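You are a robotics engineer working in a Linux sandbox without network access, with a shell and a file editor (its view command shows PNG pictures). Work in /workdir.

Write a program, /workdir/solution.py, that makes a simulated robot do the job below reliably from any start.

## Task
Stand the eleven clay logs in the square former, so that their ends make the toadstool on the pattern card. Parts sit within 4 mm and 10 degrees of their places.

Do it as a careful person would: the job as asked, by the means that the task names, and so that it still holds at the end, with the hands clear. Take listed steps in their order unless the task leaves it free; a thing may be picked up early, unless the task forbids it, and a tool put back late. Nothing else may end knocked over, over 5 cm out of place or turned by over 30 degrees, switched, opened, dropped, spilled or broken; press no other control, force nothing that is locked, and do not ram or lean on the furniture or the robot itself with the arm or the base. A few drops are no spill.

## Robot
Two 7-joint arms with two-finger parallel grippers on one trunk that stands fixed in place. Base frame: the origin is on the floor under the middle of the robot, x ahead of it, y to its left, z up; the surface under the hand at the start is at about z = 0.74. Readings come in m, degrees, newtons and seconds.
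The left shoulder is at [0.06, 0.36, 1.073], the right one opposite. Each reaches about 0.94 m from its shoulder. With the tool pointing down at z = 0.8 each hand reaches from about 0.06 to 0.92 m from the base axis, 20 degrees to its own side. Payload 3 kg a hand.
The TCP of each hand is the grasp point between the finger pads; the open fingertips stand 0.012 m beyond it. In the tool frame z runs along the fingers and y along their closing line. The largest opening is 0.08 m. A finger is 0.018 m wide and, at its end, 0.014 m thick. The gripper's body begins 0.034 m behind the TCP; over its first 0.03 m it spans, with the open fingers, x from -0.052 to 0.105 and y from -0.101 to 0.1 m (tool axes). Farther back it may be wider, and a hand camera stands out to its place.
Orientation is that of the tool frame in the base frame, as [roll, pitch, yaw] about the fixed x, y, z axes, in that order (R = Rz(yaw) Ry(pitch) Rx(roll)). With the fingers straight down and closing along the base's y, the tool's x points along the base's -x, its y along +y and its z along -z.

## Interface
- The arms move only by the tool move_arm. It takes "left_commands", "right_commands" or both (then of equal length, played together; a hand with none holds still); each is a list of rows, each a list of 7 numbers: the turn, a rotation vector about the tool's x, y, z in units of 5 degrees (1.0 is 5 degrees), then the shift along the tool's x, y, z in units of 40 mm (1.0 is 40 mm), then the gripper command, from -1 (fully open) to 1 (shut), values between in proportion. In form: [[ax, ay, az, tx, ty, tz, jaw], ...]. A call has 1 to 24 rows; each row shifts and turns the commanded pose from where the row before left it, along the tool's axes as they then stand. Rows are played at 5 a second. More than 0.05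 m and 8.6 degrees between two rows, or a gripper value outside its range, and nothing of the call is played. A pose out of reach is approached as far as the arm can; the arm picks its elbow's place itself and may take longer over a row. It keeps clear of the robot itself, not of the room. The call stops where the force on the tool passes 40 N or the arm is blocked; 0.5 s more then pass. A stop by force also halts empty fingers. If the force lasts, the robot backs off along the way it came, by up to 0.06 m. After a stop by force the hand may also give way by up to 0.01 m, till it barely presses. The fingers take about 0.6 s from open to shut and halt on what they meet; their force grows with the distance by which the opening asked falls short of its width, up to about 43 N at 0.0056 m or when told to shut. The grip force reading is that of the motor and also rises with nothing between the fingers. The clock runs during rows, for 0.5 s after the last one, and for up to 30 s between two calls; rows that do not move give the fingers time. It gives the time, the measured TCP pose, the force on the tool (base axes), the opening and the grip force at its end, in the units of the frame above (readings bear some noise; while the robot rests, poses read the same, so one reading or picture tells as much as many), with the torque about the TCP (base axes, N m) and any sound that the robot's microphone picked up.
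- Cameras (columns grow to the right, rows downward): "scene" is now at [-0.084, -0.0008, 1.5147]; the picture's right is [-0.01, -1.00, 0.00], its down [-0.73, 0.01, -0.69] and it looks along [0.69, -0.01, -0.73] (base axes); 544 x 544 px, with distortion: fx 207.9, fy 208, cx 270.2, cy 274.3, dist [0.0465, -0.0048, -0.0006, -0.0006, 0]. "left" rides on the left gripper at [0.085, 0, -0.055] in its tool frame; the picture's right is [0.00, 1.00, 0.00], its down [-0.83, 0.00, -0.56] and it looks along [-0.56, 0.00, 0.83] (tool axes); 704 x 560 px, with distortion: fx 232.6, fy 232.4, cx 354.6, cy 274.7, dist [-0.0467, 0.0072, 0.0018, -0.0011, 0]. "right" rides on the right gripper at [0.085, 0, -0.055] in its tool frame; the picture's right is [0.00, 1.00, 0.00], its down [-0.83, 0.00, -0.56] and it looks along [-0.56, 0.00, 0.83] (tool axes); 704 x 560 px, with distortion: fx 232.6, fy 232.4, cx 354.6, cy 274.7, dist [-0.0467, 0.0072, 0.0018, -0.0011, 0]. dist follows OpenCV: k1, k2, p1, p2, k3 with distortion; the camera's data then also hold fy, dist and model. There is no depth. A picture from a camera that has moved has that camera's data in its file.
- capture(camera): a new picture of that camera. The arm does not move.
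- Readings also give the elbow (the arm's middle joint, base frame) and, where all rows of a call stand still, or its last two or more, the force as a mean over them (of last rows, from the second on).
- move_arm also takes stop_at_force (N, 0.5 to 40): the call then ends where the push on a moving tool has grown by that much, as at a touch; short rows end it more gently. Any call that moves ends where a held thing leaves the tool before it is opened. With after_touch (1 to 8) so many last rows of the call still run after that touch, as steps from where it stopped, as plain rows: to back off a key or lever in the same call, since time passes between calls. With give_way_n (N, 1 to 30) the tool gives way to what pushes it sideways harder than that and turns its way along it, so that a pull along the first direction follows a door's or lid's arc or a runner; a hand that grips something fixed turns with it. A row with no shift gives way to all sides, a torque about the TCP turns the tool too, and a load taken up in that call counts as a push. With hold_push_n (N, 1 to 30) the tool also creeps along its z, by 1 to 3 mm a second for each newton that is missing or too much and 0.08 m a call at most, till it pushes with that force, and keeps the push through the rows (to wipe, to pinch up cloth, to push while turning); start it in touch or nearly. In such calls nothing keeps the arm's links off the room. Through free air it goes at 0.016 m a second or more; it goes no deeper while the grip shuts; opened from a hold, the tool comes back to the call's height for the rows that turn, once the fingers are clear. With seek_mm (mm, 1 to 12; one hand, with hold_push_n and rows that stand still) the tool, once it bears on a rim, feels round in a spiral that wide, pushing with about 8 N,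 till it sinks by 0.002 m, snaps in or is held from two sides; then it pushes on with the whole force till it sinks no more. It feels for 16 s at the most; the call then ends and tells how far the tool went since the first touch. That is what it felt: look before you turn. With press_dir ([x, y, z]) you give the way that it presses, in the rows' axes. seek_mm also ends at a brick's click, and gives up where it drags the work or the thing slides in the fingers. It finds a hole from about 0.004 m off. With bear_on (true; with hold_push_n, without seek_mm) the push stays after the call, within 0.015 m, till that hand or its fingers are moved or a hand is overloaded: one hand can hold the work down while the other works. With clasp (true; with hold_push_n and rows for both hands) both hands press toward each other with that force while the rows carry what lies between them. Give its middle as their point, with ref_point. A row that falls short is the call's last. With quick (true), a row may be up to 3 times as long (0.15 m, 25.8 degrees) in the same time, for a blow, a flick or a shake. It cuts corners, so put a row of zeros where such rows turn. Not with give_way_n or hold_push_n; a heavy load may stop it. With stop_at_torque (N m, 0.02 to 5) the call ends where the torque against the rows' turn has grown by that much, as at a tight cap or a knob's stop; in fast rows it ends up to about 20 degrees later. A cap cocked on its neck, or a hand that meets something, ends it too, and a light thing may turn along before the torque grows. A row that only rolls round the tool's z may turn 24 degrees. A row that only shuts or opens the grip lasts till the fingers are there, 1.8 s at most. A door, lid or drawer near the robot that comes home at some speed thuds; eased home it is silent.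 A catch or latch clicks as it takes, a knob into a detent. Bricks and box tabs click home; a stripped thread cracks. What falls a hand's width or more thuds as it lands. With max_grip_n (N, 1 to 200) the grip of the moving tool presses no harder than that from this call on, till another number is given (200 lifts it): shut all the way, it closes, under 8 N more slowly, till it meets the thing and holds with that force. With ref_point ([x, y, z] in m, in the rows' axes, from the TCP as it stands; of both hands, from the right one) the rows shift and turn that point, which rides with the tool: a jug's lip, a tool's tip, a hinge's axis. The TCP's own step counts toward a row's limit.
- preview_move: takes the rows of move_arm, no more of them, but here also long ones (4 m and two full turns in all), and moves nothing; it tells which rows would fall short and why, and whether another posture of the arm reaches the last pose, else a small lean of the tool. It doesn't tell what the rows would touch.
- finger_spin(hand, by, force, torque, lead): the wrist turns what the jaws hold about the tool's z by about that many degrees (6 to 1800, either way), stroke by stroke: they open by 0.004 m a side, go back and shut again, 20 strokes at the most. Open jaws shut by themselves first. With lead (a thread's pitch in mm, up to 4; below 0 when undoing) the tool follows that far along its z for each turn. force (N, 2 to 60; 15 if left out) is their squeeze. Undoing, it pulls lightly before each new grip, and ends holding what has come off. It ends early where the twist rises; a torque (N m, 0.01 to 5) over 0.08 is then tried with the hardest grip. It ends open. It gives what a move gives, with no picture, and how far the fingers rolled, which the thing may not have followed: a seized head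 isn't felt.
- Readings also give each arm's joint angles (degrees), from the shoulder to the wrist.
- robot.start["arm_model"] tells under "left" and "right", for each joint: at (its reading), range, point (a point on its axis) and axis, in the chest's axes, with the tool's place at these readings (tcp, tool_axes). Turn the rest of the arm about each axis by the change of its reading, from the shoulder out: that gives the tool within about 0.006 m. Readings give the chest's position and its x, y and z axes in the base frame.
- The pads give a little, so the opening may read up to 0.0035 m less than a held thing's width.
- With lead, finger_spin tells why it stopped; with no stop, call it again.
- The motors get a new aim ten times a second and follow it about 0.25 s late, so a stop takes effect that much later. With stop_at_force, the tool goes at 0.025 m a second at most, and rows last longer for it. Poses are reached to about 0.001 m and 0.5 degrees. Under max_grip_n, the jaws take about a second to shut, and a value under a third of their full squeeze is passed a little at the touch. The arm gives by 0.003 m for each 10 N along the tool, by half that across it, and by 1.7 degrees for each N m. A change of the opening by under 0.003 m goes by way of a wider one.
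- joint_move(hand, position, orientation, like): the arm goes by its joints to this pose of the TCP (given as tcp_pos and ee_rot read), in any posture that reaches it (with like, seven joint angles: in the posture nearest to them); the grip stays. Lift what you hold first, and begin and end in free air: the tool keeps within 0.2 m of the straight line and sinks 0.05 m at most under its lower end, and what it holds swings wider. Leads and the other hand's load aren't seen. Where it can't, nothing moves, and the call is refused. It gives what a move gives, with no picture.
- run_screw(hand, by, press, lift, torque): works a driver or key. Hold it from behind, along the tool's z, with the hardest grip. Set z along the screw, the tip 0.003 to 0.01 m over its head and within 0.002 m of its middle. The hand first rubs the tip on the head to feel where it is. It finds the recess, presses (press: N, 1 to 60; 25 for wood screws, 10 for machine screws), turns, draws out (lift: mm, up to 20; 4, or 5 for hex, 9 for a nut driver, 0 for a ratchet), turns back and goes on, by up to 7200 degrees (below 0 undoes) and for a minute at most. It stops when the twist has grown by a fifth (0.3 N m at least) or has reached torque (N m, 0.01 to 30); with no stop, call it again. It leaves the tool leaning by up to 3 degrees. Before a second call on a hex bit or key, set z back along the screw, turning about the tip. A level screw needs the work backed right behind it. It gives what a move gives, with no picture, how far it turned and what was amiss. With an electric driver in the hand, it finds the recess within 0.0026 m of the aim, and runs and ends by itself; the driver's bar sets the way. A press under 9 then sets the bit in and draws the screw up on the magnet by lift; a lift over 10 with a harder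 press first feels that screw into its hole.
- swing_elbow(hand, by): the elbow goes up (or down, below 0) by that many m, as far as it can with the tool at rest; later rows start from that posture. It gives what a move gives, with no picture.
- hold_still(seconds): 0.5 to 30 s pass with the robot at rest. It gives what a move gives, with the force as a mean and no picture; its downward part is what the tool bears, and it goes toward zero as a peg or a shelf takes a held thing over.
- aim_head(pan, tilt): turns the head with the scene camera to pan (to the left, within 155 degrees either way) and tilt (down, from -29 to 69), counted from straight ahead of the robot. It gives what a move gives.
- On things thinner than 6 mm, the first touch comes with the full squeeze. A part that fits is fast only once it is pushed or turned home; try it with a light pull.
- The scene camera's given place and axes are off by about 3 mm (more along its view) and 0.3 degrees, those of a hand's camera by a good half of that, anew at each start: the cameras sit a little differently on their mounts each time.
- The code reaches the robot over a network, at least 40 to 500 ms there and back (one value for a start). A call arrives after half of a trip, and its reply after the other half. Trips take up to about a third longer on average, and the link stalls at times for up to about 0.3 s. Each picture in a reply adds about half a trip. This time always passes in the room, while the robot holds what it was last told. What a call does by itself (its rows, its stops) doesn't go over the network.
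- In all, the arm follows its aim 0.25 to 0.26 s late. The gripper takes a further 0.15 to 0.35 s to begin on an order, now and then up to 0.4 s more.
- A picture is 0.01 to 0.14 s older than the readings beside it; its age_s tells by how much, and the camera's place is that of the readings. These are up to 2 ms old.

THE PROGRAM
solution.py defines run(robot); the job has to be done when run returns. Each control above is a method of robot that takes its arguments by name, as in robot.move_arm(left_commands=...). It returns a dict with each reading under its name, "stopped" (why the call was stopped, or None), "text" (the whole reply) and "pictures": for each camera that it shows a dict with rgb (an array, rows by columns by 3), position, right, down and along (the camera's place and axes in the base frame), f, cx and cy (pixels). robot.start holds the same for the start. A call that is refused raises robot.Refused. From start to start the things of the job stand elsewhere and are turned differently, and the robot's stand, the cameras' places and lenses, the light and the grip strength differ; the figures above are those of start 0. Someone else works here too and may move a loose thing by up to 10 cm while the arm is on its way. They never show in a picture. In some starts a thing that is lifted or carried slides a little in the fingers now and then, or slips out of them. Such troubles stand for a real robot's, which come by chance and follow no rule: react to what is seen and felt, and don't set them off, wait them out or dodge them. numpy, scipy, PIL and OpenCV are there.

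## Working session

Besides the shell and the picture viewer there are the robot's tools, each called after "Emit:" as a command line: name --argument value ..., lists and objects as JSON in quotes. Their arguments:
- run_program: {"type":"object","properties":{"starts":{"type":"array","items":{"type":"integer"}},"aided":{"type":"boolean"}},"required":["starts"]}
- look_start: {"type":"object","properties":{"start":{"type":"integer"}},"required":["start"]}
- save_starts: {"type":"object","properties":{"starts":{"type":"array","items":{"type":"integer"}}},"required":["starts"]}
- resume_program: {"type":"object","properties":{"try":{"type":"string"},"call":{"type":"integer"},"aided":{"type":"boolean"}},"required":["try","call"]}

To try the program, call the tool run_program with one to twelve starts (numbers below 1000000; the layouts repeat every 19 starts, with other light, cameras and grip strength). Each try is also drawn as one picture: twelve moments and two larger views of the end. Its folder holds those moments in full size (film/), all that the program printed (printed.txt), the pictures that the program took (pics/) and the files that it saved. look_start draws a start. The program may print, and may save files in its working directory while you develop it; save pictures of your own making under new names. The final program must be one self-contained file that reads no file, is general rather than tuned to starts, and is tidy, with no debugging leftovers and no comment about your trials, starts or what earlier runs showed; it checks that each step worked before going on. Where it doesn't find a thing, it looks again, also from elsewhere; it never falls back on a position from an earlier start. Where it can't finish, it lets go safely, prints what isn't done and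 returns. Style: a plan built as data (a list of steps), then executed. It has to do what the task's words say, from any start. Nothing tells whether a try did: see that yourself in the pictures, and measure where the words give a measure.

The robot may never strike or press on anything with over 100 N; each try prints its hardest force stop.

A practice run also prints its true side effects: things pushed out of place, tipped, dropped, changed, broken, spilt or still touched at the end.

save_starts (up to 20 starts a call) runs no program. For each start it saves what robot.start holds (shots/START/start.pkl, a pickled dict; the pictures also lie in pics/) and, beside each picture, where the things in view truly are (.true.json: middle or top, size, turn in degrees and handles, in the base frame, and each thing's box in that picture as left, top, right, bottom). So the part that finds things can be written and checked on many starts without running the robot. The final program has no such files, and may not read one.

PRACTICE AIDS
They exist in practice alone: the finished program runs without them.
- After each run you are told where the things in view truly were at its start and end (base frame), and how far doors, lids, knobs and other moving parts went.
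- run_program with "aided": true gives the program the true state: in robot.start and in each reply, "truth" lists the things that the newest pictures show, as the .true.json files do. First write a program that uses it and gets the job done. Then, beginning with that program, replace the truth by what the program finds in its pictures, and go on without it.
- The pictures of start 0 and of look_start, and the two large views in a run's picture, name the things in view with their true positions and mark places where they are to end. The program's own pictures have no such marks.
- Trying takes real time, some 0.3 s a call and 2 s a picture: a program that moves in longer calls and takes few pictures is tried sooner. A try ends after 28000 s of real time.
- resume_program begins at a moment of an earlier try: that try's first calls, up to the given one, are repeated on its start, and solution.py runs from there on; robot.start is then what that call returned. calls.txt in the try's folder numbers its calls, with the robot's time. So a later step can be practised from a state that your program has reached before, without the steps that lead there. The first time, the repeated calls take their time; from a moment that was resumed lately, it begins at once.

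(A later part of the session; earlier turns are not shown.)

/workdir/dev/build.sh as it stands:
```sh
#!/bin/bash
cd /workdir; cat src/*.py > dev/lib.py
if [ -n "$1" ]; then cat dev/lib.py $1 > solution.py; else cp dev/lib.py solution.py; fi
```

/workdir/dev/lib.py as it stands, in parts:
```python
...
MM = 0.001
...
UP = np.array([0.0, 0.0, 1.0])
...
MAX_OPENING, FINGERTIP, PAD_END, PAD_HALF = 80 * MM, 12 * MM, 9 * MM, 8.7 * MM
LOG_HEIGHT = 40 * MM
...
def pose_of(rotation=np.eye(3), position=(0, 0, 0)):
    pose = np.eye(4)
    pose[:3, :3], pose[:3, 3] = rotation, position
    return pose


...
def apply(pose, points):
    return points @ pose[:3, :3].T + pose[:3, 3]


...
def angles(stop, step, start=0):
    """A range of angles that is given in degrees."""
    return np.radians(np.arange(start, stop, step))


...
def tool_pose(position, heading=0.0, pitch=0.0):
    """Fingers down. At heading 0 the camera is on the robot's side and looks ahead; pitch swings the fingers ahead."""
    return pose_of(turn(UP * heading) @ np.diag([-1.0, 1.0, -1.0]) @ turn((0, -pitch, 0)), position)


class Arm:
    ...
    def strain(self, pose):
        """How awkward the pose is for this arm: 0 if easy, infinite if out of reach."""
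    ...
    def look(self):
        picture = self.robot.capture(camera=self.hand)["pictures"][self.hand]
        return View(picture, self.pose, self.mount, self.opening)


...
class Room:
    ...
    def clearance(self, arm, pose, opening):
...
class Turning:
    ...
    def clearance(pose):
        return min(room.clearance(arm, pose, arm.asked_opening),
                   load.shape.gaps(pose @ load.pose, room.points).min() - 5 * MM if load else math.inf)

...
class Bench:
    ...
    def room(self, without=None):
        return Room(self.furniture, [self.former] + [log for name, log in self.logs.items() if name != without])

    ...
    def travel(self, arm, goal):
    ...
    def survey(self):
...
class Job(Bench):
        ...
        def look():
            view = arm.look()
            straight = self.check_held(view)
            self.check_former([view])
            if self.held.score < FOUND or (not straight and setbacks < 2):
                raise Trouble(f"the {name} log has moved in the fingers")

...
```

Emit:
run_program --starts '[101,102,103,104,105,106]'

```text
start 101: the program ran to its end; ended at 745 s after 299 calls; force stops 0; side effects: none; picture: runs/028_start101/film.png
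truly, at the start (base frame, m): square cane former middle [0.69, -0.019, 0.756], turned -111.0 degrees; dark green clay log middle [0.689, -0.149, 0.76], turned 179.0 degrees; light green clay log middle [0.68, -0.205, 0.76], turned 66.0 degrees; small blue clay log middle [0.554, 0.087, 0.76], turned -13.0 degrees; cream clay log middle [0.683, -0.28, 0.76], turned 28.0 degrees; large blue clay log middle [0.762, -0.359, 0.76], turned -47.0 degrees; brown clay log middle [0.531, -0.166, 0.76], turned 145.0 degrees; small red clay log middle [0.824, -0.171, 0.76], turned 78.0 degrees; large red clay log middle [0.837, -0.015, 0.76], turned 156.0 degrees; medium red clay log middle [0.539, -0.005, 0.76], turned 142.0 degrees; yellow clay log middle [0.73, 0.114, 0.76], turned 49.0 degrees; curved blue clay log middle [0.606, -0.16, 0.76], turned 93.0 degrees; blue garden seat middle [0.649, 0.31, 0.755], turned -102.0 degrees; stone well middle [0.587, 0.31, 0.75], turned -90.0 degrees; tiny purple toadstool middle [0.519, 0.312, 0.758], turned -90.0 degrees; picket fence middle [0.702, 0.307, 0.755], turned -84.0 degrees
truly, at the end (base frame, m): square cane former middle [0.69, -0.019, 0.756], turned -111.0 degrees; dark green clay log middle [0.713, 0.003, 0.77], turned 160.0 degrees; light green clay log middle [0.683, 0.015, 0.77], turned 158.0 degrees; small blue clay log middle [0.715, -0.02, 0.77], turned 160.0 degrees; cream clay log middle [0.699, -0.008, 0.77], turned 159.0 degrees; large blue clay log middle [0.673, -0.005, 0.77], turned 158.0 degrees; brown clay log middle [0.691, -0.02, 0.77], turned 159.0 degrees; small red clay log middle [0.707, -0.044, 0.77], turned 159.0 degrees; large red clay log middle [0.683, -0.039, 0.77], turned 160.0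 degrees; medium red clay log middle [0.665, -0.029, 0.77], turned 159.0 degrees; yellow clay log middle [0.702, -0.049, 0.77], turned 159.0 degrees; curved blue clay log middle [0.661, -0.033, 0.77], turned 158.0 degrees; garden base middle [0.632, 0.562, 0.753], turned -90.0 degrees; baking pin middle [0.672, -0.435, 0.818], turned -90.0 degrees; tiny orange toadstool middle [0.482, 0.447, 0.758], turned -90.0 degrees; baking pin middle [0.722, -0.435, 0.818], turned -90.0 degrees
Trying to stand the small blue log in its place: the small blue log has moved in the fingers.
Trying to stand the small blue log in its place: the small blue log slipped out of the fingers.
The toadstool stands in the former.

start 102: the program ran to its end; ended at 482 s after 236 calls; force stops 0; side effects: none; picture: runs/028_start102/film.png
truly, at the start (base frame, m): square cane former middle [0.763, 0.036, 0.756], turned -70.0 degrees; dark green clay log middle [0.638, 0.172, 0.76], turned -148.0 degrees; light green clay log middle [0.541, 0.349, 0.76], turned 104.0 degrees; small blue clay log middle [0.603, 0.247, 0.76], turned 75.0 degrees; cream clay log middle [0.575, 0.081, 0.76], turned 54.0 degrees; large blue clay log middle [0.812, -0.084, 0.76], turned 163.0 degrees; brown clay log middle [0.579, 0.031, 0.76], turned 157.0 degrees; small red clay log middle [0.692, -0.078, 0.76], turned 95.0 degrees; large red clay log middle [0.753, 0.15, 0.76], turned 167.0 degrees; medium red clay log middle [0.638, 0.105, 0.76], turned 117.0 degrees; yellow clay log middle [0.745, 0.32, 0.76], turned -73.0 degrees; curved blue clay log middle [0.564, 0.149, 0.76], turned 33.0 degrees; baking pin middle [0.672, -0.285, 0.818], turned -90.0 degrees; baking pin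 middle [0.722, -0.285, 0.818], turned -90.0 degrees; tiny purple toadstool middle [0.519, 0.462, 0.758], turned -90.0 degrees; baking pin middle [0.772, -0.285, 0.818], turned -90.0 degrees
truly, at the end (base frame, m): square cane former middle [0.763, 0.036, 0.756], turned -70.0 degrees; dark green clay log middle [0.795, 0.034, 0.77], turned 110.0 degrees; light green clay log middle [0.784, 0.064, 0.77], turned 110.0 degrees; small blue clay log middle [0.779, 0.017, 0.77], turned 111.0 degrees; cream clay log middle [0.778, 0.038, 0.77], turned 110.0 degrees; large blue clay log middle [0.764, 0.059, 0.77], turned 110.0 degrees; brown clay log middle [0.763, 0.036, 0.77], turned 110.0 degrees; small red clay log middle [0.756, 0.006, 0.77], turned 110.0 degrees; large red clay log middle [0.744, 0.028, 0.77], turned 110.0 degrees; medium red clay log middle [0.74, 0.048, 0.77], turned 110.0 degrees; yellow clay log middle [0.749, 0.007, 0.77], turned 110.0 degrees; curved blue clay log middle [0.733, 0.05, 0.77], turned 110.0 degrees; tiny yellow toadstool middle [0.532, 0.527, 0.758], turned -90.0 degrees; orange snail middle [0.596, 0.534, 0.756], turned -70.0 degrees; rose arch middle [0.655, 0.534, 0.768], turned -82.0 degrees; tiny orange toadstool middle [0.482, 0.597, 0.758], turned -90.0 degrees
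The toadstool stands in the former.

start 103: the program ran to its end; ended at 420 s after 210 calls; force stops 0; side effects: none; picture: runs/028_start103/film.png
truly, at the start (base frame, m): square cane former middle [0.697, 0.161, 0.756], turned -31.0 degrees; dark green clay log middle [0.528, -0.108, 0.76], turned 79.0 degrees; light green clay log middle [0.428, 0.112, 0.76], turned -35.0 degrees; small blue clay log middle [0.652, -0.061, 0.76], turned 129.0 degrees; cream clay log middle [0.499, 0.062, 0.76], turned -45.0 degrees; large blue clay log middle [0.627, -0.181, 0.76], turned 62.0 degrees; brown clay log middle [0.489, 0.297, 0.76], turned -108.0 degrees; small red clay log middle [0.685, 0.304, 0.76], turned 56.0 degrees; large red clay log middle [0.687, 0.031, 0.76], turned 166.0 degrees; medium red clay log middle [0.709, -0.159, 0.76], turned 103.0 degrees; yellow clay log middle [0.755, -0.018, 0.76], turned 170.0 degrees; curved blue clay log middle [0.553, 0.171, 0.76], turned -73.0 degrees; tiny purple toadstool middle [0.469, 0.412, 0.758], turned -90.0 degrees; baking pin middle [0.622, -0.335, 0.818], turned -90.0 degrees; stone well middle [0.537, 0.41, 0.75], turned -90.0 degrees; baking pin middle [0.672, -0.335, 0.818], turned -90.0 degrees
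truly, at the end (base frame, m): square cane former middle [0.697, 0.161, 0.756], turned -31.0 degrees; dark green clay log middle [0.68, 0.187, 0.77], turned -121.0 degrees; light green clay log middle [0.663, 0.159, 0.77], turned -121.0 degrees; small blue clay log middle [0.703, 0.185, 0.77], turned -120.0 degrees; cream clay log middle [0.689, 0.172, 0.77], turned -121.0 degrees; large blue clay log middle [0.681, 0.148, 0.77], turned -122.0 degrees; brown clay log middle [0.699, 0.162, 0.77], turned -122.0 degrees; small red clay log middle [0.726, 0.173, 0.77], turned -121.0 degrees; large red clay log middle [0.716, 0.151, 0.77], turned -121.0 degrees; medium red clay log middle [0.703, 0.135, 0.77], turned -122.0 degrees; yellow clay log middle [0.728, 0.17, 0.77], turned -119.0 degrees; curved blue clay log middle [0.706, 0.13, 0.77], turned -122.0 degrees; rose arch middle [0.605, 0.484, 0.768], turned -82.0 degrees; orange snail middle [0.546, 0.484, 0.756], turned -70.0 degrees; tiny yellow toadstool middle [0.482, 0.477, 0.758], turned -90.0 degrees; picket fence middle [0.655, 0.484, 0.755], turned -93.0 degrees
The toadstool stands in the former.

start 104: the program ran to its end; ended at 671 s after 267 calls; force stops 0; side effects: none; picture: runs/028_start104/film.png
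truly, at the start (base frame, m): square cane former middle [0.738, 0.1, 0.756], turned -114.0 degrees; dark green clay log middle [0.503, -0.25, 0.76], turned -166.0 degrees; light green clay log middle [0.597, 0.179, 0.76], turned 148.0 degrees; small blue clay log middle [0.778, -0.027, 0.76], turned 140.0 degrees; cream clay log middle [0.665, -0.159, 0.76], turned 43.0 degrees; large blue clay log middle [0.673, -0.27, 0.76], turned -141.0 degrees; brown clay log middle [0.466, -0.062, 0.76], turned 83.0 degrees; small red clay log middle [0.603, 0.011, 0.76], turned -114.0 degrees; large red clay log middle [0.546, -0.001, 0.76], turned 69.0 degrees; medium red clay log middle [0.677, -0.096, 0.76], turned -63.0 degrees; yellow clay log middle [0.479, 0.085, 0.76], turned 133.0 degrees; curved blue clay log middle [0.725, -0.225, 0.76], turned 103.0 degrees; baking pin middle [0.622, -0.385, 0.818], turned -90.0 degrees; baking pin middle [0.672, -0.385, 0.818], turned -90.0 degrees; tiny purple toadstool middle [0.469, 0.362, 0.758], turned -90.0 degrees; stone well middle [0.537, 0.36, 0.75], turned -90.0 degrees
truly, at the end (base frame, m): square cane former middle [0.738, 0.1, 0.756], turned -114.0 degrees; dark green clay log middle [0.762, 0.12, 0.77], turned 156.0 degrees; light green clay log middle [0.732, 0.135, 0.77], turned 155.0 degrees; small blue clay log middle [0.761, 0.097, 0.77], turned 157.0 degrees; cream clay log middle [0.747, 0.11, 0.77], turned 156.0 degrees; large blue clay log middle [0.722, 0.116, 0.77], turned 156.0 degrees; brown clay log middle [0.737, 0.099, 0.77], turned 156.0 degrees; small red clay log middle [0.753, 0.073, 0.77], turned 155.0 degrees; large red clay log middle [0.73, 0.081, 0.77], turned 156.0 degrees;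 medium red clay log middle [0.712, 0.092, 0.77], turned 156.0 degrees; yellow clay log middle [0.75, 0.07, 0.77], turned 155.0 degrees; curved blue clay log middle [0.708, 0.087, 0.77], turned 155.0 degrees; garden base middle [0.582, 0.612, 0.753], turned -90.0 degrees; rose arch middle [0.605, 0.434, 0.768], turned -82.0 degrees; steel baking rack middle [0.672, -0.535, 0.763], turned -90.0 degrees; orange snail middle [0.546, 0.433, 0.756], turned -70.0 degrees
Trying to stand the light green log in its place: the light green log met something above the rim.
The toadstool stands in the former.

start 105: the program ran to its end; ended at 471 s after 217 calls; force stops 0; side effects: none; picture: runs/028_start105/film.png
truly, at the start (base frame, m): square cane former middle [0.643, -0.013, 0.756], turned 101.0 degrees; dark green clay log middle [0.489, -0.109, 0.76], turned -13.0 degrees; light green clay log middle [0.557, 0.124, 0.76], turned 54.0 degrees; small blue clay log middle [0.756, -0.048, 0.76], turned 24.0 degrees; cream clay log middle [0.726, -0.155, 0.76], turned -122.0 degrees; large blue clay log middle [0.801, -0.27, 0.76], turned 154.0 degrees; brown clay log middle [0.531, -0.046, 0.76], turned -62.0 degrees; small red clay log middle [0.761, 0.008, 0.76], turned 123.0 degrees; large red clay log middle [0.527, 0.219, 0.76], turned -129.0 degrees; medium red clay log middle [0.634, 0.097, 0.76], turned -85.0 degrees; yellow clay log middle [0.424, 0.067, 0.76], turned 106.0 degrees; curved blue clay log middle [0.622, -0.125, 0.76], turned 54.0 degrees; picket fence middle [0.652, 0.357, 0.755], turned -84.0 degrees; blue garden seat middle [0.599, 0.36, 0.755], turned -102.0 degrees; picket fence middle [0.699, 0.357, 0.755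], turned -95.0 degrees; stone well middle [0.537, 0.36, 0.75], turned -90.0 degrees
truly, at the end (base frame, m): square cane former middle [0.643, -0.013, 0.756], turned 101.0 degrees; dark green clay log middle [0.612, -0.006, 0.77], turned -78.0 degrees; light green clay log middle [0.618, -0.037, 0.77], turned -80.0 degrees; small blue clay log middle [0.63, 0.009, 0.77], turned -78.0 degrees; cream clay log middle [0.628, -0.011, 0.77], turned -79.0 degrees; large blue clay log middle [0.639, -0.035, 0.77], turned -79.0 degrees; brown clay log middle [0.643, -0.012, 0.77], turned -79.0 degrees; small red clay log middle [0.655, 0.015, 0.77], turned -79.0 degrees; large red clay log middle [0.662, -0.009, 0.77], turned -79.0 degrees; medium red clay log middle [0.664, -0.029, 0.77], turned -78.0 degrees; yellow clay log middle [0.661, 0.015, 0.77], turned -77.0 degrees; curved blue clay log middle [0.67, -0.031, 0.77], turned -79.0 degrees; garden base middle [0.582, 0.612, 0.753], turned -90.0 degrees; rose arch middle [0.605, 0.434, 0.768], turned -82.0 degrees; steel baking rack middle [0.672, -0.535, 0.763], turned -90.0 degrees; orange snail middle [0.546, 0.434, 0.756], turned -70.0 degrees
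The toadstool stands in the former.

start 106: the program ran to its end; ended at 599 s after 260 calls; force stops 0; side effects: none; picture: runs/028_start106/film.png
truly, at the start (base frame, m): square cane former middle [0.688, -0.001, 0.756], turned -67.0 degrees; dark green clay log middle [0.629, 0.15, 0.76], turned -38.0 degrees; light green clay log middle [0.825, -0.097, 0.76], turned 74.0 degrees; small blue clay log middle [0.802, -0.02, 0.76], turned 41.0 degrees; cream clay log middle [0.748, 0.174, 0.76], turned 82.0 degrees; large blue clay log middle [0.566, 0.04, 0.76], turned 2.0 degrees; brown clay log middle [0.737, 0.115, 0.76], turned -179.0 degrees; small red clay log middle [0.712, 0.288, 0.76], turned -92.0 degrees; large red clay log middle [0.817, 0.271, 0.76], turned -59.0 degrees; medium red clay log middle [0.473, 0.08, 0.76], turned 61.0 degrees; yellow clay log middle [0.576, 0.09, 0.76], turned -82.0 degrees; curved blue clay log middle [0.709, -0.111, 0.76], turned -82.0 degrees; baking pin middle [0.672, -0.335, 0.818], turned -90.0 degrees; baking pin middle [0.722, -0.335, 0.818], turned -90.0 degrees; baking pin middle [0.772, -0.335, 0.818], turned -90.0 degrees; drilled pin block middle [0.722, -0.335, 0.754], turned -90.0 degrees
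truly, at the end (base frame, m): square cane former middle [0.688, -0.001, 0.756], turned -67.0 degrees; dark green clay log middle [0.656, -0.001, 0.77], turned -66.0 degrees; light green clay log middle [0.668, -0.03, 0.77], turned -68.0 degrees; small blue clay log middle [0.671, 0.017, 0.77], turned -65.0 degrees; cream clay log middle [0.673, -0.003, 0.77], turned -66.0 degrees; large blue clay log middle [0.688, -0.024, 0.77], turned -68.0 degrees; brown clay log middle [0.688, -0.001, 0.77], turned -67.0 degrees; small red clay log middle [0.694, 0.029, 0.77], turned -67.0 degrees; large red clay log middle [0.706, 0.007, 0.77], turned -67.0 degrees; medium red clay log middle [0.712, -0.013, 0.77], turned -67.0 degrees; yellow clay log middle [0.7, 0.029, 0.77], turned -66.0 degrees; curved blue clay log middle [0.718, -0.013, 0.77], turned -67.0 degrees; tiny yellow toadstool middle [0.532, 0.477, 0.758], turned -90.0 degrees; rose arch middle [0.655, 0.484, 0.768], turned -82.0 degrees; orange snail middle [0.596, 0.484, 0.756], turned -70.0 degrees; tiny orange toadstool middle [0.482, 0.547, 0.758], turned -90.0 degrees
Trying to stand the large red log in its place: the left hand did not arrive.
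Trying to have no log in the fingers: the large red log slipped out of the fingers.
Trying to stand the yellow log in its place: the yellow log has moved in the fingers.
The toadstool stands in the former.
```

```bash
cd /workdir; ls runs/028_start106 runs/028_start106/film; cat dev/final.py; sed -n 30,75p runs/028_start106/calls.txt | cut -c1-260
```

```text
runs/028_start106:
calls.txt
film
film.png
pics
printed.txt
solution.py

runs/028_start106/film:
00_0s.png
01_29s.png
02_78s.png
03_103s.png
04_142s.png
05_170s.png
06_223s.png
07_262s.png
08_328s.png
09_416s.png
10_490s.png
11_599s.png
import sys; sys.path.insert(0,'/workdir/dev')
from replay import *
def errs(T):
    F=tpose(T['square cane former']); best=None
    for k in range(4):
        G=F@flat_pose(0,0,0,k*math.pi/2); E={n:dd(G@flat_pose(*SHAPES[n].home,FLOOR,0),tpose(T[n])) for n in SHAPES if n in T}
        c=sum(min(np.linalg.norm(e[:3]),20) for e in E.values())
        if best is None or c<best[0]: best=(c,E)
    return best[1]
if __name__=='__main__':
  A=[]
  for pat in sys.argv[1:]:
   for d in sorted(glob.glob(f'/workdir/runs/{pat}*')):
    if not os.path.exists(d+'/log.pkl'): continue
    L=pickle.load(open(d+'/log.pkl','rb')); T={}; slides=[]; prev=None
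    for e in L:
        if e[0]!='look': continue
        T.update(e[7])
        if e[9] and e[9][0] in e[7] and (prev is None or prev!=e[9][0]):
            s=(e[3]@e[9][1])[2,3]-tpose(e[7][e[9][0]])[2,3]
            if s>0.002: slides.append('%d:%s %.1f'%(e[1],e[9][0],s*1e3))
        prev=e[9] and e[9][0]
    if not T: continue
    E=errs(T); w=sorted(E,key=lambda n:-np.linalg.norm(E[n][:3]))[:2]; r=max(E,key=lambda n:abs(E[n][5]))
    print(d.split('/')[-1],len(E),*['%s %.1f'%(n,np.linalg.norm(E[n][:3])) for n in w],'|',r,'%.0f deg'%E[r][5],'slides',slides)
    if len(E)==11 and np.linalg.norm(E[w[0]][:3])<8: A.append([E[n] for n in SHAPES])
  A=np.array(A)
  if len(A)>6:
    for i,n in enumerate(SHAPES): print('%12s'%n,A[:,i][:,[0,1,5]].mean(0),A[:,i][:,[0,1,5]].std(0),'max %.1f'%np.linalg.norm(A[:,i,:2],axis=1).max())
30 97.1 s move_arm
31 99.3 s move_arm
32 102.5 s move_arm
33 103.9 s move_arm
34 105.1 s move_arm
35 106.9 s move_arm
36 107.2 s capture
37 112.2 s move_arm
38 112.5 s capture
39 115.4 s move_arm
40 117.4 s move_arm
41 120.7 s move_arm
42 123.6 s move_arm
43 126.3 s move_arm
44 126.6 s capture
45 130.6 s move_arm
46 130.9 s capture
47 136.3 s move_arm
48 136.6 s capture
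49 142.0 s move_arm
50 142.3 s capture
51 150.9 s move_arm
52 155.1 s move_arm
53 155.4 s capture
54 159.6 s move_arm
55 159.9 s capture
56 164.1 s move_arm
57 164.3 s capture
58 169.7 s move_arm
59 170.0 s capture
60 182.6 s move_arm
61 182.9 s capture
62 186.2 s move_arm
63 188.0 s move_arm
64 190.7 s move_arm
65 191.0 s capture
66 195.3 s move_arm
67 195.6 s capture
68 197.7 s move_arm
69 199.7 s move_arm
70 203.0 s move_arm
71 204.3 s move_arm
72 205.4 s move_arm
73 207.2 s move_arm
74 207.5 s capture
75 212.3 s move_arm
```

View /workdir/runs/028_start106/film.png

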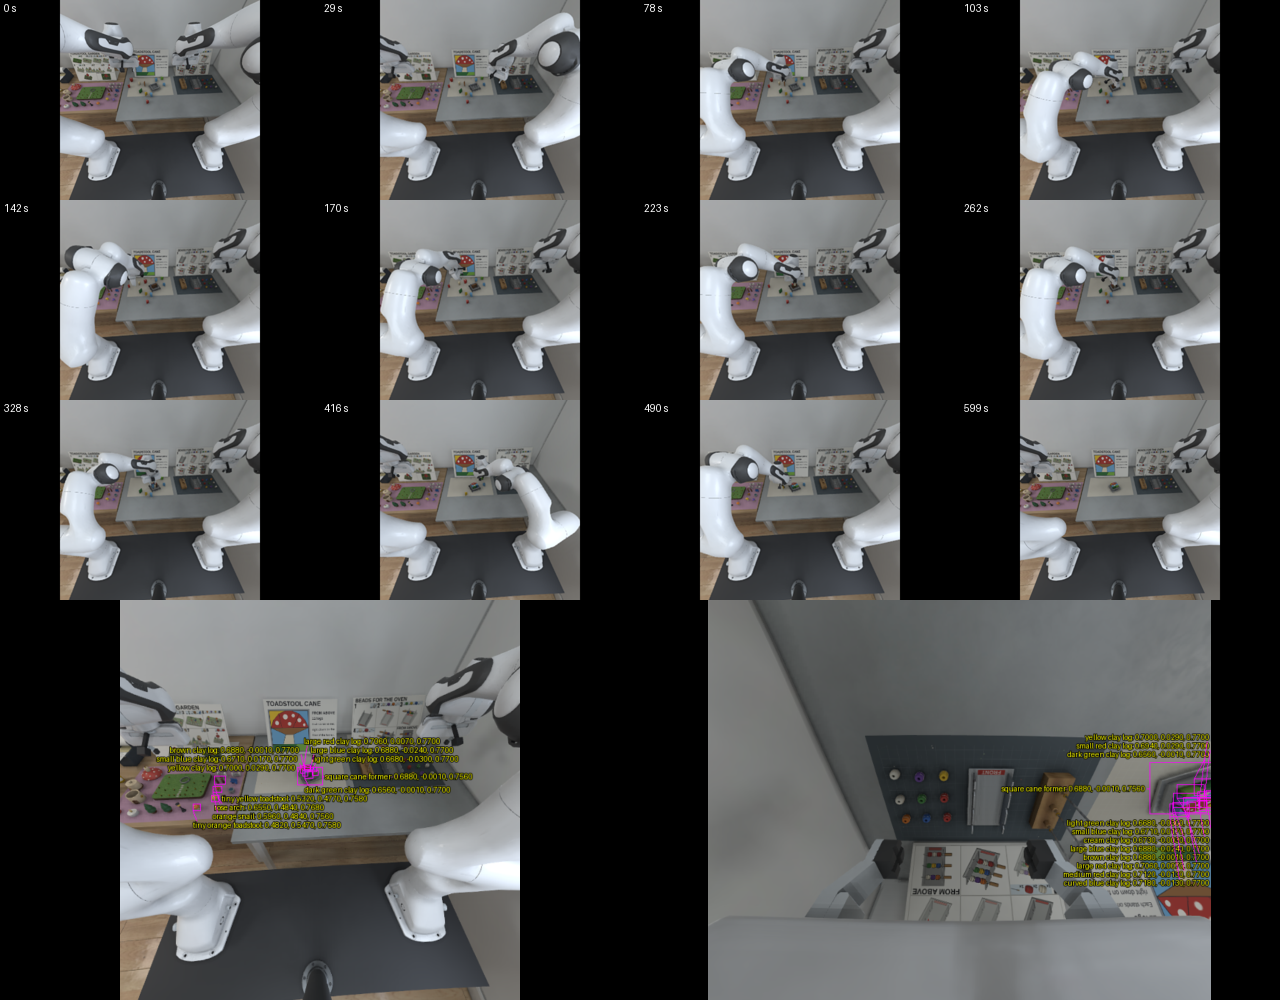

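```bash
cd /workdir; grep -h STOP runs/024_start63/log.txt runs/026_start75/log.txt runs/027_start61/log.txt runs/027_start81/log.txt | grep -v "touch" | cut -c1-250; dev/build.sh dev/t_log.py
```

```text
   #186 STOP stopped in row 11 (right hand): the held thing left the tool; the commanded pose is now the measured one [0.6808, -0.0601, 0.8484] [0.4, 0.1, 0.0] []
   #105 STOP stopped in row 7 (right hand): the held thing left the tool; the commanded pose is now the measured one [0.7671, -0.1755, 0.8486] [0.8, -0.2, -0.2] []
   #294 STOP stopped in row 8 (right hand): the held thing left the tool; the commanded pose is now the measured one [0.6672, -0.2057, 0.8484] [0.1, 0.6, -0.2] []
   #145 STOP stopped in row 6 (left hand): the held thing left the tool; the commanded pose is now the measured one [0.7344, 0.0791, 0.8479] [0.3, -0.6, -0.9] []
   #224 STOP stopped in row 2 (left hand): the held thing left the tool; the commanded pose is now the measured one [0.7313, 0.0738, 0.8259] [0.6, -0.6, 0.4] []
```

Emit:
run_program --starts '[104,106]' --aided true

```text
start 104: the program ran to its end; ended at 638 s after 260 calls; force stops 0; side effects: none; picture: runs/029_start104/film.png
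truly, at the start (base frame, m): square cane former middle [0.738, 0.1, 0.756], turned -114.0 degrees; dark green clay log middle [0.503, -0.25, 0.76], turned -166.0 degrees; light green clay log middle [0.597, 0.179, 0.76], turned 148.0 degrees; small blue clay log middle [0.778, -0.027, 0.76], turned 140.0 degrees; cream clay log middle [0.665, -0.159, 0.76], turned 43.0 degrees; large blue clay log middle [0.673, -0.27, 0.76], turned -141.0 degrees; brown clay log middle [0.466, -0.062, 0.76], turned 83.0 degrees; small red clay log middle [0.603, 0.011, 0.76], turned -114.0 degrees; large red clay log middle [0.546, -0.001, 0.76], turned 69.0 degrees; medium red clay log middle [0.677, -0.096, 0.76], turned -63.0 degrees; yellow clay log middle [0.479, 0.085, 0.76], turned 133.0 degrees; curved blue clay log middle [0.725, -0.225, 0.76], turned 103.0 degrees; baking pin middle [0.622, -0.385, 0.818], turned -90.0 degrees; baking pin middle [0.672, -0.385, 0.818], turned -90.0 degrees; tiny purple toadstool middle [0.469, 0.362, 0.758], turned -90.0 degrees; stone well middle [0.537, 0.36, 0.75], turned -90.0 degrees
truly, at the end (base frame, m): square cane former middle [0.738, 0.1, 0.756], turned -114.0 degrees; dark green clay log middle [0.762, 0.121, 0.77], turned 156.0 degrees; light green clay log middle [0.732, 0.135, 0.77], turned 155.0 degrees; small blue clay log middle [0.761, 0.097, 0.77], turned 156.0 degrees; cream clay log middle [0.747, 0.111, 0.77], turned 155.0 degrees; large blue clay log middle [0.722, 0.117, 0.77], turned 155.0 degrees; brown clay log middle [0.736, 0.1, 0.77], turned 155.0 degrees; small red clay log middle [0.753, 0.073, 0.77], turned 155.0 degrees; large red clay log middle [0.73, 0.081, 0.77], turned 155.0 degrees;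 medium red clay log middle [0.712, 0.092, 0.77], turned 155.0 degrees; yellow clay log middle [0.749, 0.069, 0.77], turned 155.0 degrees; curved blue clay log middle [0.709, 0.088, 0.77], turned 155.0 degrees; garden base middle [0.582, 0.612, 0.753], turned -90.0 degrees; rose arch middle [0.605, 0.434, 0.768], turned -82.0 degrees; steel baking rack middle [0.672, -0.535, 0.763], turned -90.0 degrees; baking pin middle [0.622, -0.385, 0.818], turned -90.0 degrees
#260 The toadstool stands in the former.

start 106: the program ran to its end; ended at 719 s after 299 calls; force stops 0; side effects: none; picture: runs/029_start106/film.png
truly, at the start (base frame, m): square cane former middle [0.688, -0.001, 0.756], turned -67.0 degrees; dark green clay log middle [0.629, 0.15, 0.76], turned -38.0 degrees; light green clay log middle [0.825, -0.097, 0.76], turned 74.0 degrees; small blue clay log middle [0.802, -0.02, 0.76], turned 41.0 degrees; cream clay log middle [0.748, 0.174, 0.76], turned 82.0 degrees; large blue clay log middle [0.566, 0.04, 0.76], turned 2.0 degrees; brown clay log middle [0.737, 0.115, 0.76], turned -179.0 degrees; small red clay log middle [0.712, 0.288, 0.76], turned -92.0 degrees; large red clay log middle [0.817, 0.271, 0.76], turned -59.0 degrees; medium red clay log middle [0.473, 0.08, 0.76], turned 61.0 degrees; yellow clay log middle [0.576, 0.09, 0.76], turned -82.0 degrees; curved blue clay log middle [0.709, -0.111, 0.76], turned -82.0 degrees; baking pin middle [0.672, -0.335, 0.818], turned -90.0 degrees; baking pin middle [0.722, -0.335, 0.818], turned -90.0 degrees; baking pin middle [0.772, -0.335, 0.818], turned -90.0 degrees; drilled pin block middle [0.722, -0.335, 0.754], turned -90.0 degrees
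truly, at the end (base frame, m): square cane former middle [0.688, -0.001, 0.756], turned -67.0 degrees; dark green clay log middle [0.656, -0.001, 0.77], turned -68.0 degrees; light green clay log middle [0.668, -0.031, 0.77], turned -68.0 degrees; small blue clay log middle [0.671, 0.017, 0.77], turned -66.0 degrees; cream clay log middle [0.673, -0.003, 0.77], turned -66.0 degrees; large blue clay log middle [0.688, -0.023, 0.77], turned -67.0 degrees; brown clay log middle [0.688, -0.001, 0.77], turned -66.0 degrees; small red clay log middle [0.694, 0.029, 0.77], turned -67.0 degrees; large red clay log middle [0.706, 0.007, 0.77], turned -66.0 degrees; medium red clay log middle [0.712, -0.013, 0.77], turned -66.0 degrees; yellow clay log middle [0.7, 0.029, 0.77], turned -67.0 degrees; curved blue clay log middle [0.718, -0.014, 0.77], turned -67.0 degrees; tiny yellow toadstool middle [0.532, 0.477, 0.758], turned -90.0 degrees; rose arch middle [0.655, 0.484, 0.768], turned -82.0 degrees; orange snail middle [0.596, 0.484, 0.756], turned -70.0 degrees; tiny orange toadstool middle [0.482, 0.547, 0.758], turned -90.0 degrees
#105 small blue: the small blue log slipped out of the fingers.
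#231 light green: the light green log has moved in the fingers.
#299 The toadstool stands in the former.
```

```bash
cd /workdir; export OMP_NUM_THREADS=1; python dev/final.py 027 029; grep -n -A12 "pick light green" runs/029_start104/log.txt | cut -c1-330; grep STOP runs/029*/log.txt | cut -c1-200; grep -n -B3 -A12 "#145 STOP" runs/027_start81/log.txt | cut -c1-200
```

```text
027_start61 11 yellow 10.8 light green 2.8 | yellow -91 deg slides ['75:small red 29.0', '236:large blue 22.0', '309:dark green 21.2', '329:dark green 19.9', '447:yellow 16.1']
027_start79 11 small red 1.8 medium red 1.4 | curved blue -1 deg slides ['109:small red 19.3', '266:dark green 16.6']
027_start80 11 large red 1.6 cream 1.6 | large blue -3 deg slides ['293:curved blue 22.5']
027_start81 11 medium red 1.3 cream 1.1 | yellow 1 deg slides ['175:dark green 16.9', '221:dark green 5.7']
029_start104 11 brown 2.1 small blue 1.6 | yellow -1 deg slides []
029_start106 11 large red 1.9 medium red 1.5 | large red 1 deg slides ['124:small blue 17.7', '247:light green 2.4']
103:#193 pick light green left firm cost 0.0 pitch 0 roll 0 w 12.0 closing [-0. -1.  0.] put lean 0 put pitch 0
104-   #196 measure light green 1 0.81 err (-0.8 -0.0 0.0|-0.0 -0.0 -0.2) 
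105-   width 11.9 (-0.6 0.0 0.2|0.0 0.0 0.0)
106-   #200 held 0.83  change (0.3 0.1 0.2|0.4 -0.0 -0.3) err (-1.7 0.1 0.3|0.3 0.2 -0.7) tilt1 at (2.3 -4.8 47.3|0.3 0.2 -0.1)
107-      former 0.68 (0.3 0.7 0.0|0.0 0.0 -0.4)
108-   #202 held 0.82  change (0.2 -0.1 0.2|-0.1 0.0 0.3) err (-0.7 -0.6 0.7|-0.3 -0.0 -0.2) at (-1.1 -0.3 25.6|-0.3 -0.0 0.2)
109-      former 0.65 (-0.1 0.5 0.0|0.0 0.0 -0.4)
110-      former 0.65 (-0.2 0.6 0.0|0.0 0.0 -0.3)
111-   #211 measure light green 1 1.04 err (-0.8 -0.2 0.0|0.0 0.0 0.7) at (-0.1 0.1 0.0|0.0 0.0 -0.0)
112-      true: brown (3.1 1.3 -0|-0 -0 0.3) large r (0.7 0.6 -0|-0 -0 0.3) cream (0.4 1.4 -0|-0 -0 -0.7) small r (0.4 1.7 -0|-0 -0 -0.7) medium  (0.6 0.7 -0|-0 -0 1.3) small b (1 1.6 -0|-0 -0 0.3) large b (0.3 1.2 -0|-0 -0 -0.7) dark gr (-0.8 1.6 -0|-0 -0 1.3) light g (0.7 0.2 -0|-0 -0 -0.7)
113-#211 pick yellow left firm cost 0.0 pitch -0 roll 0 w 14.8 closing [-0.71  0.71  0.  ] put lean 0 put pitch 0
114-   #214 measure yellow 1 0.84 err (0.3 0.8 0.0|0.0 0.0 -0.1) 
115-   width 14.4 (0.1 0.1 0.6|0.0 0.0 0.0)
runs/029_start104/log.txt:   #33 STOP stopped in row 11 (left hand): touch [0.7385, 0.0983, 0.7948] [0.1, 0.3, 0.7] []
runs/029_start104/log.txt:   #49 STOP stopped in row 11 (left hand): touch [0.728, 0.0755, 0.7954] [-0.3, -0.5, 0.5] []
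runs/029_start104/log.txt:   #64 STOP stopped in row 11 (left hand): touch [0.7487, 0.1164, 0.7951] [-0.3, -0.2, 0.6] []
runs/029_start104/log.txt:   #133 STOP stopped in row 5 (right hand): touch [0.6607, -0.0038, 0.7857] [-0.6, 0.2, 0.0] []
runs/029_start104/log.txt:   #166 STOP stopped in row 7 (right hand): touch [0.5094, -0.0053, 0.7853] [0.6, 0.3, 0.2] []
runs/029_start106/log.txt:   #48 STOP stopped in row 11 (left hand): touch [0.7136, 0.0099, 0.7943] [0.5, -0.6, 1.0] []
runs/029_start106/log.txt:   #105 STOP stopped in row 7 (left hand): the held thing left the tool; the commanded pose is now the measured one [0.7695, -0.0073, 0.8471] [0.0, 1.1, 0.1] []
runs/029_start106/log.txt:   #126 STOP stopped in row 6 (right hand): touch [0.6348, -0.1472, 0.7566] [-0.5, -0.1, -0.2] []
runs/029_start106/log.txt:   #148 STOP stopped in row 6 (right hand): touch [0.6214, -0.142, 0.7743] [1.0, -0.1, 0.4] []
runs/029_start106/log.txt:   #219 STOP stopped in row 6 (right hand): touch [0.6332, -0.1484, 0.7863] [-0.4, 0.6, -0.1] []
runs/029_start106/log.txt:   #235 STOP stopped in row 8 (right hand): touch [0.585, -0.0568, 0.7848] [0.7, 0.1, 0.5] []
80-      former 0.75 (0.3 0.5 0.0|0.0 0.0 0.2)
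81-   #141 measure dark green 1 0.81 err (0.2 1.0 -0.0|0.0 0.0 0.0) 
82-   width 11.7 (0.2 0.0 -0.6|0.0 0.0 0.0)
83:   #145 STOP stopped in row 6 (left hand): the held thing left the tool; the commanded pose is now the measured one [0.7344, 0.0791, 0.8479] [0.3, -0.6, -0.9] []
84-#148 ! dropped dark green 1.0 15
85-#149 Trying to stand the dark green log in its place: the dark green log slipped out of the fingers.
86-      former 0.69 (-0.2 0.1 0.0|0.0 0.0 -0.0)
87-   #157 measure brown 4 1.00 err (-0.6 0.2 0.6|0.8 0.3 0.1) at (-0.3 0.4 0.6|0.8 0.3 1.1)
88-   #157 measure large red 4 0.99 err (0.6 -0.2 0.1|0.0 -0.1 0.3) at (-1.3 0.5 0.1|0.0 -0.1 0.3)
89-   #157 measure cream 4 1.03 err (0.6 0.0 -0.1|0.2 -0.2 -0.4) at (-0.4 0.3 -0.1|0.2 -0.2 0.6)
90-   #157 measure small red 4 1.01 err (0.2 0.7 -0.0|0.5 -0.6 0.3) at (-0.3 0.1 -0.0|0.5 -0.6 0.3)
91-   #157 measure medium red 4 1.03 err (-0.5 0.7 0.1|0.2 0.6 0.6) at (-1.4 1.1 0.1|0.2 0.6 0.6)
92-   #157 measure small blue 4 1.01 err (0.5 0.0 0.2|-0.0 0.0 0.3) at (0.2 0.3 0.2|-0.0 0.0 0.3)
93-   #157 measure large blue 4 0.98 err (0.2 -0.2 0.0|0.2 0.3 0.3) at (-0.7 1.1 0.0|0.2 0.3 1.3)
94-   #157 measure dark green 4 0.01 err centre [ 23.8 -61.2  70.7] tilt 90 vs 0 at (-2.5 -4.3 46.7|-0.5 -0.1 0.2)
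95-#157 identify dark green [0.718 0.045] 4 False 10s
```

```bash
cd /workdir; cat dev/t_log.py > /tmp/t2.py; cat >> /tmp/t2.py <<'E'
def overhead(job,name):
    log=job.logs[name]; room=job.room(); done=[]
    opts=[(arm,h,tool_pose(apply(log.pose,UP*(LOG_HEIGHT+0.085)),h)@pose_of(position=-arm.mount.pose[:3,3])) for arm in job.arms for h in angles(360,20)]
    opts=[o for o in opts if o[0].strain(o[2])<1.5 and room.clearance(o[0],o[2],MAX_OPENING)>5*MM]
    for arm in sorted(job.arms,key=lambda a:a is not job.busy):
        mine=sorted([o[2] for o in opts if o[0] is arm],key=arm.heading)
        for pose in mine[::max(1,len(mine)//3)][:3]:
            job.travel(arm,pose); arm.look()
def _run(robot):
    job=Job(robot); job.survey()
    for name in ('yellow','curved blue'):
        if name in job.logs: overhead(job,name)
E
dev/build.sh /tmp/t2.py
```

```text
(no output)
```

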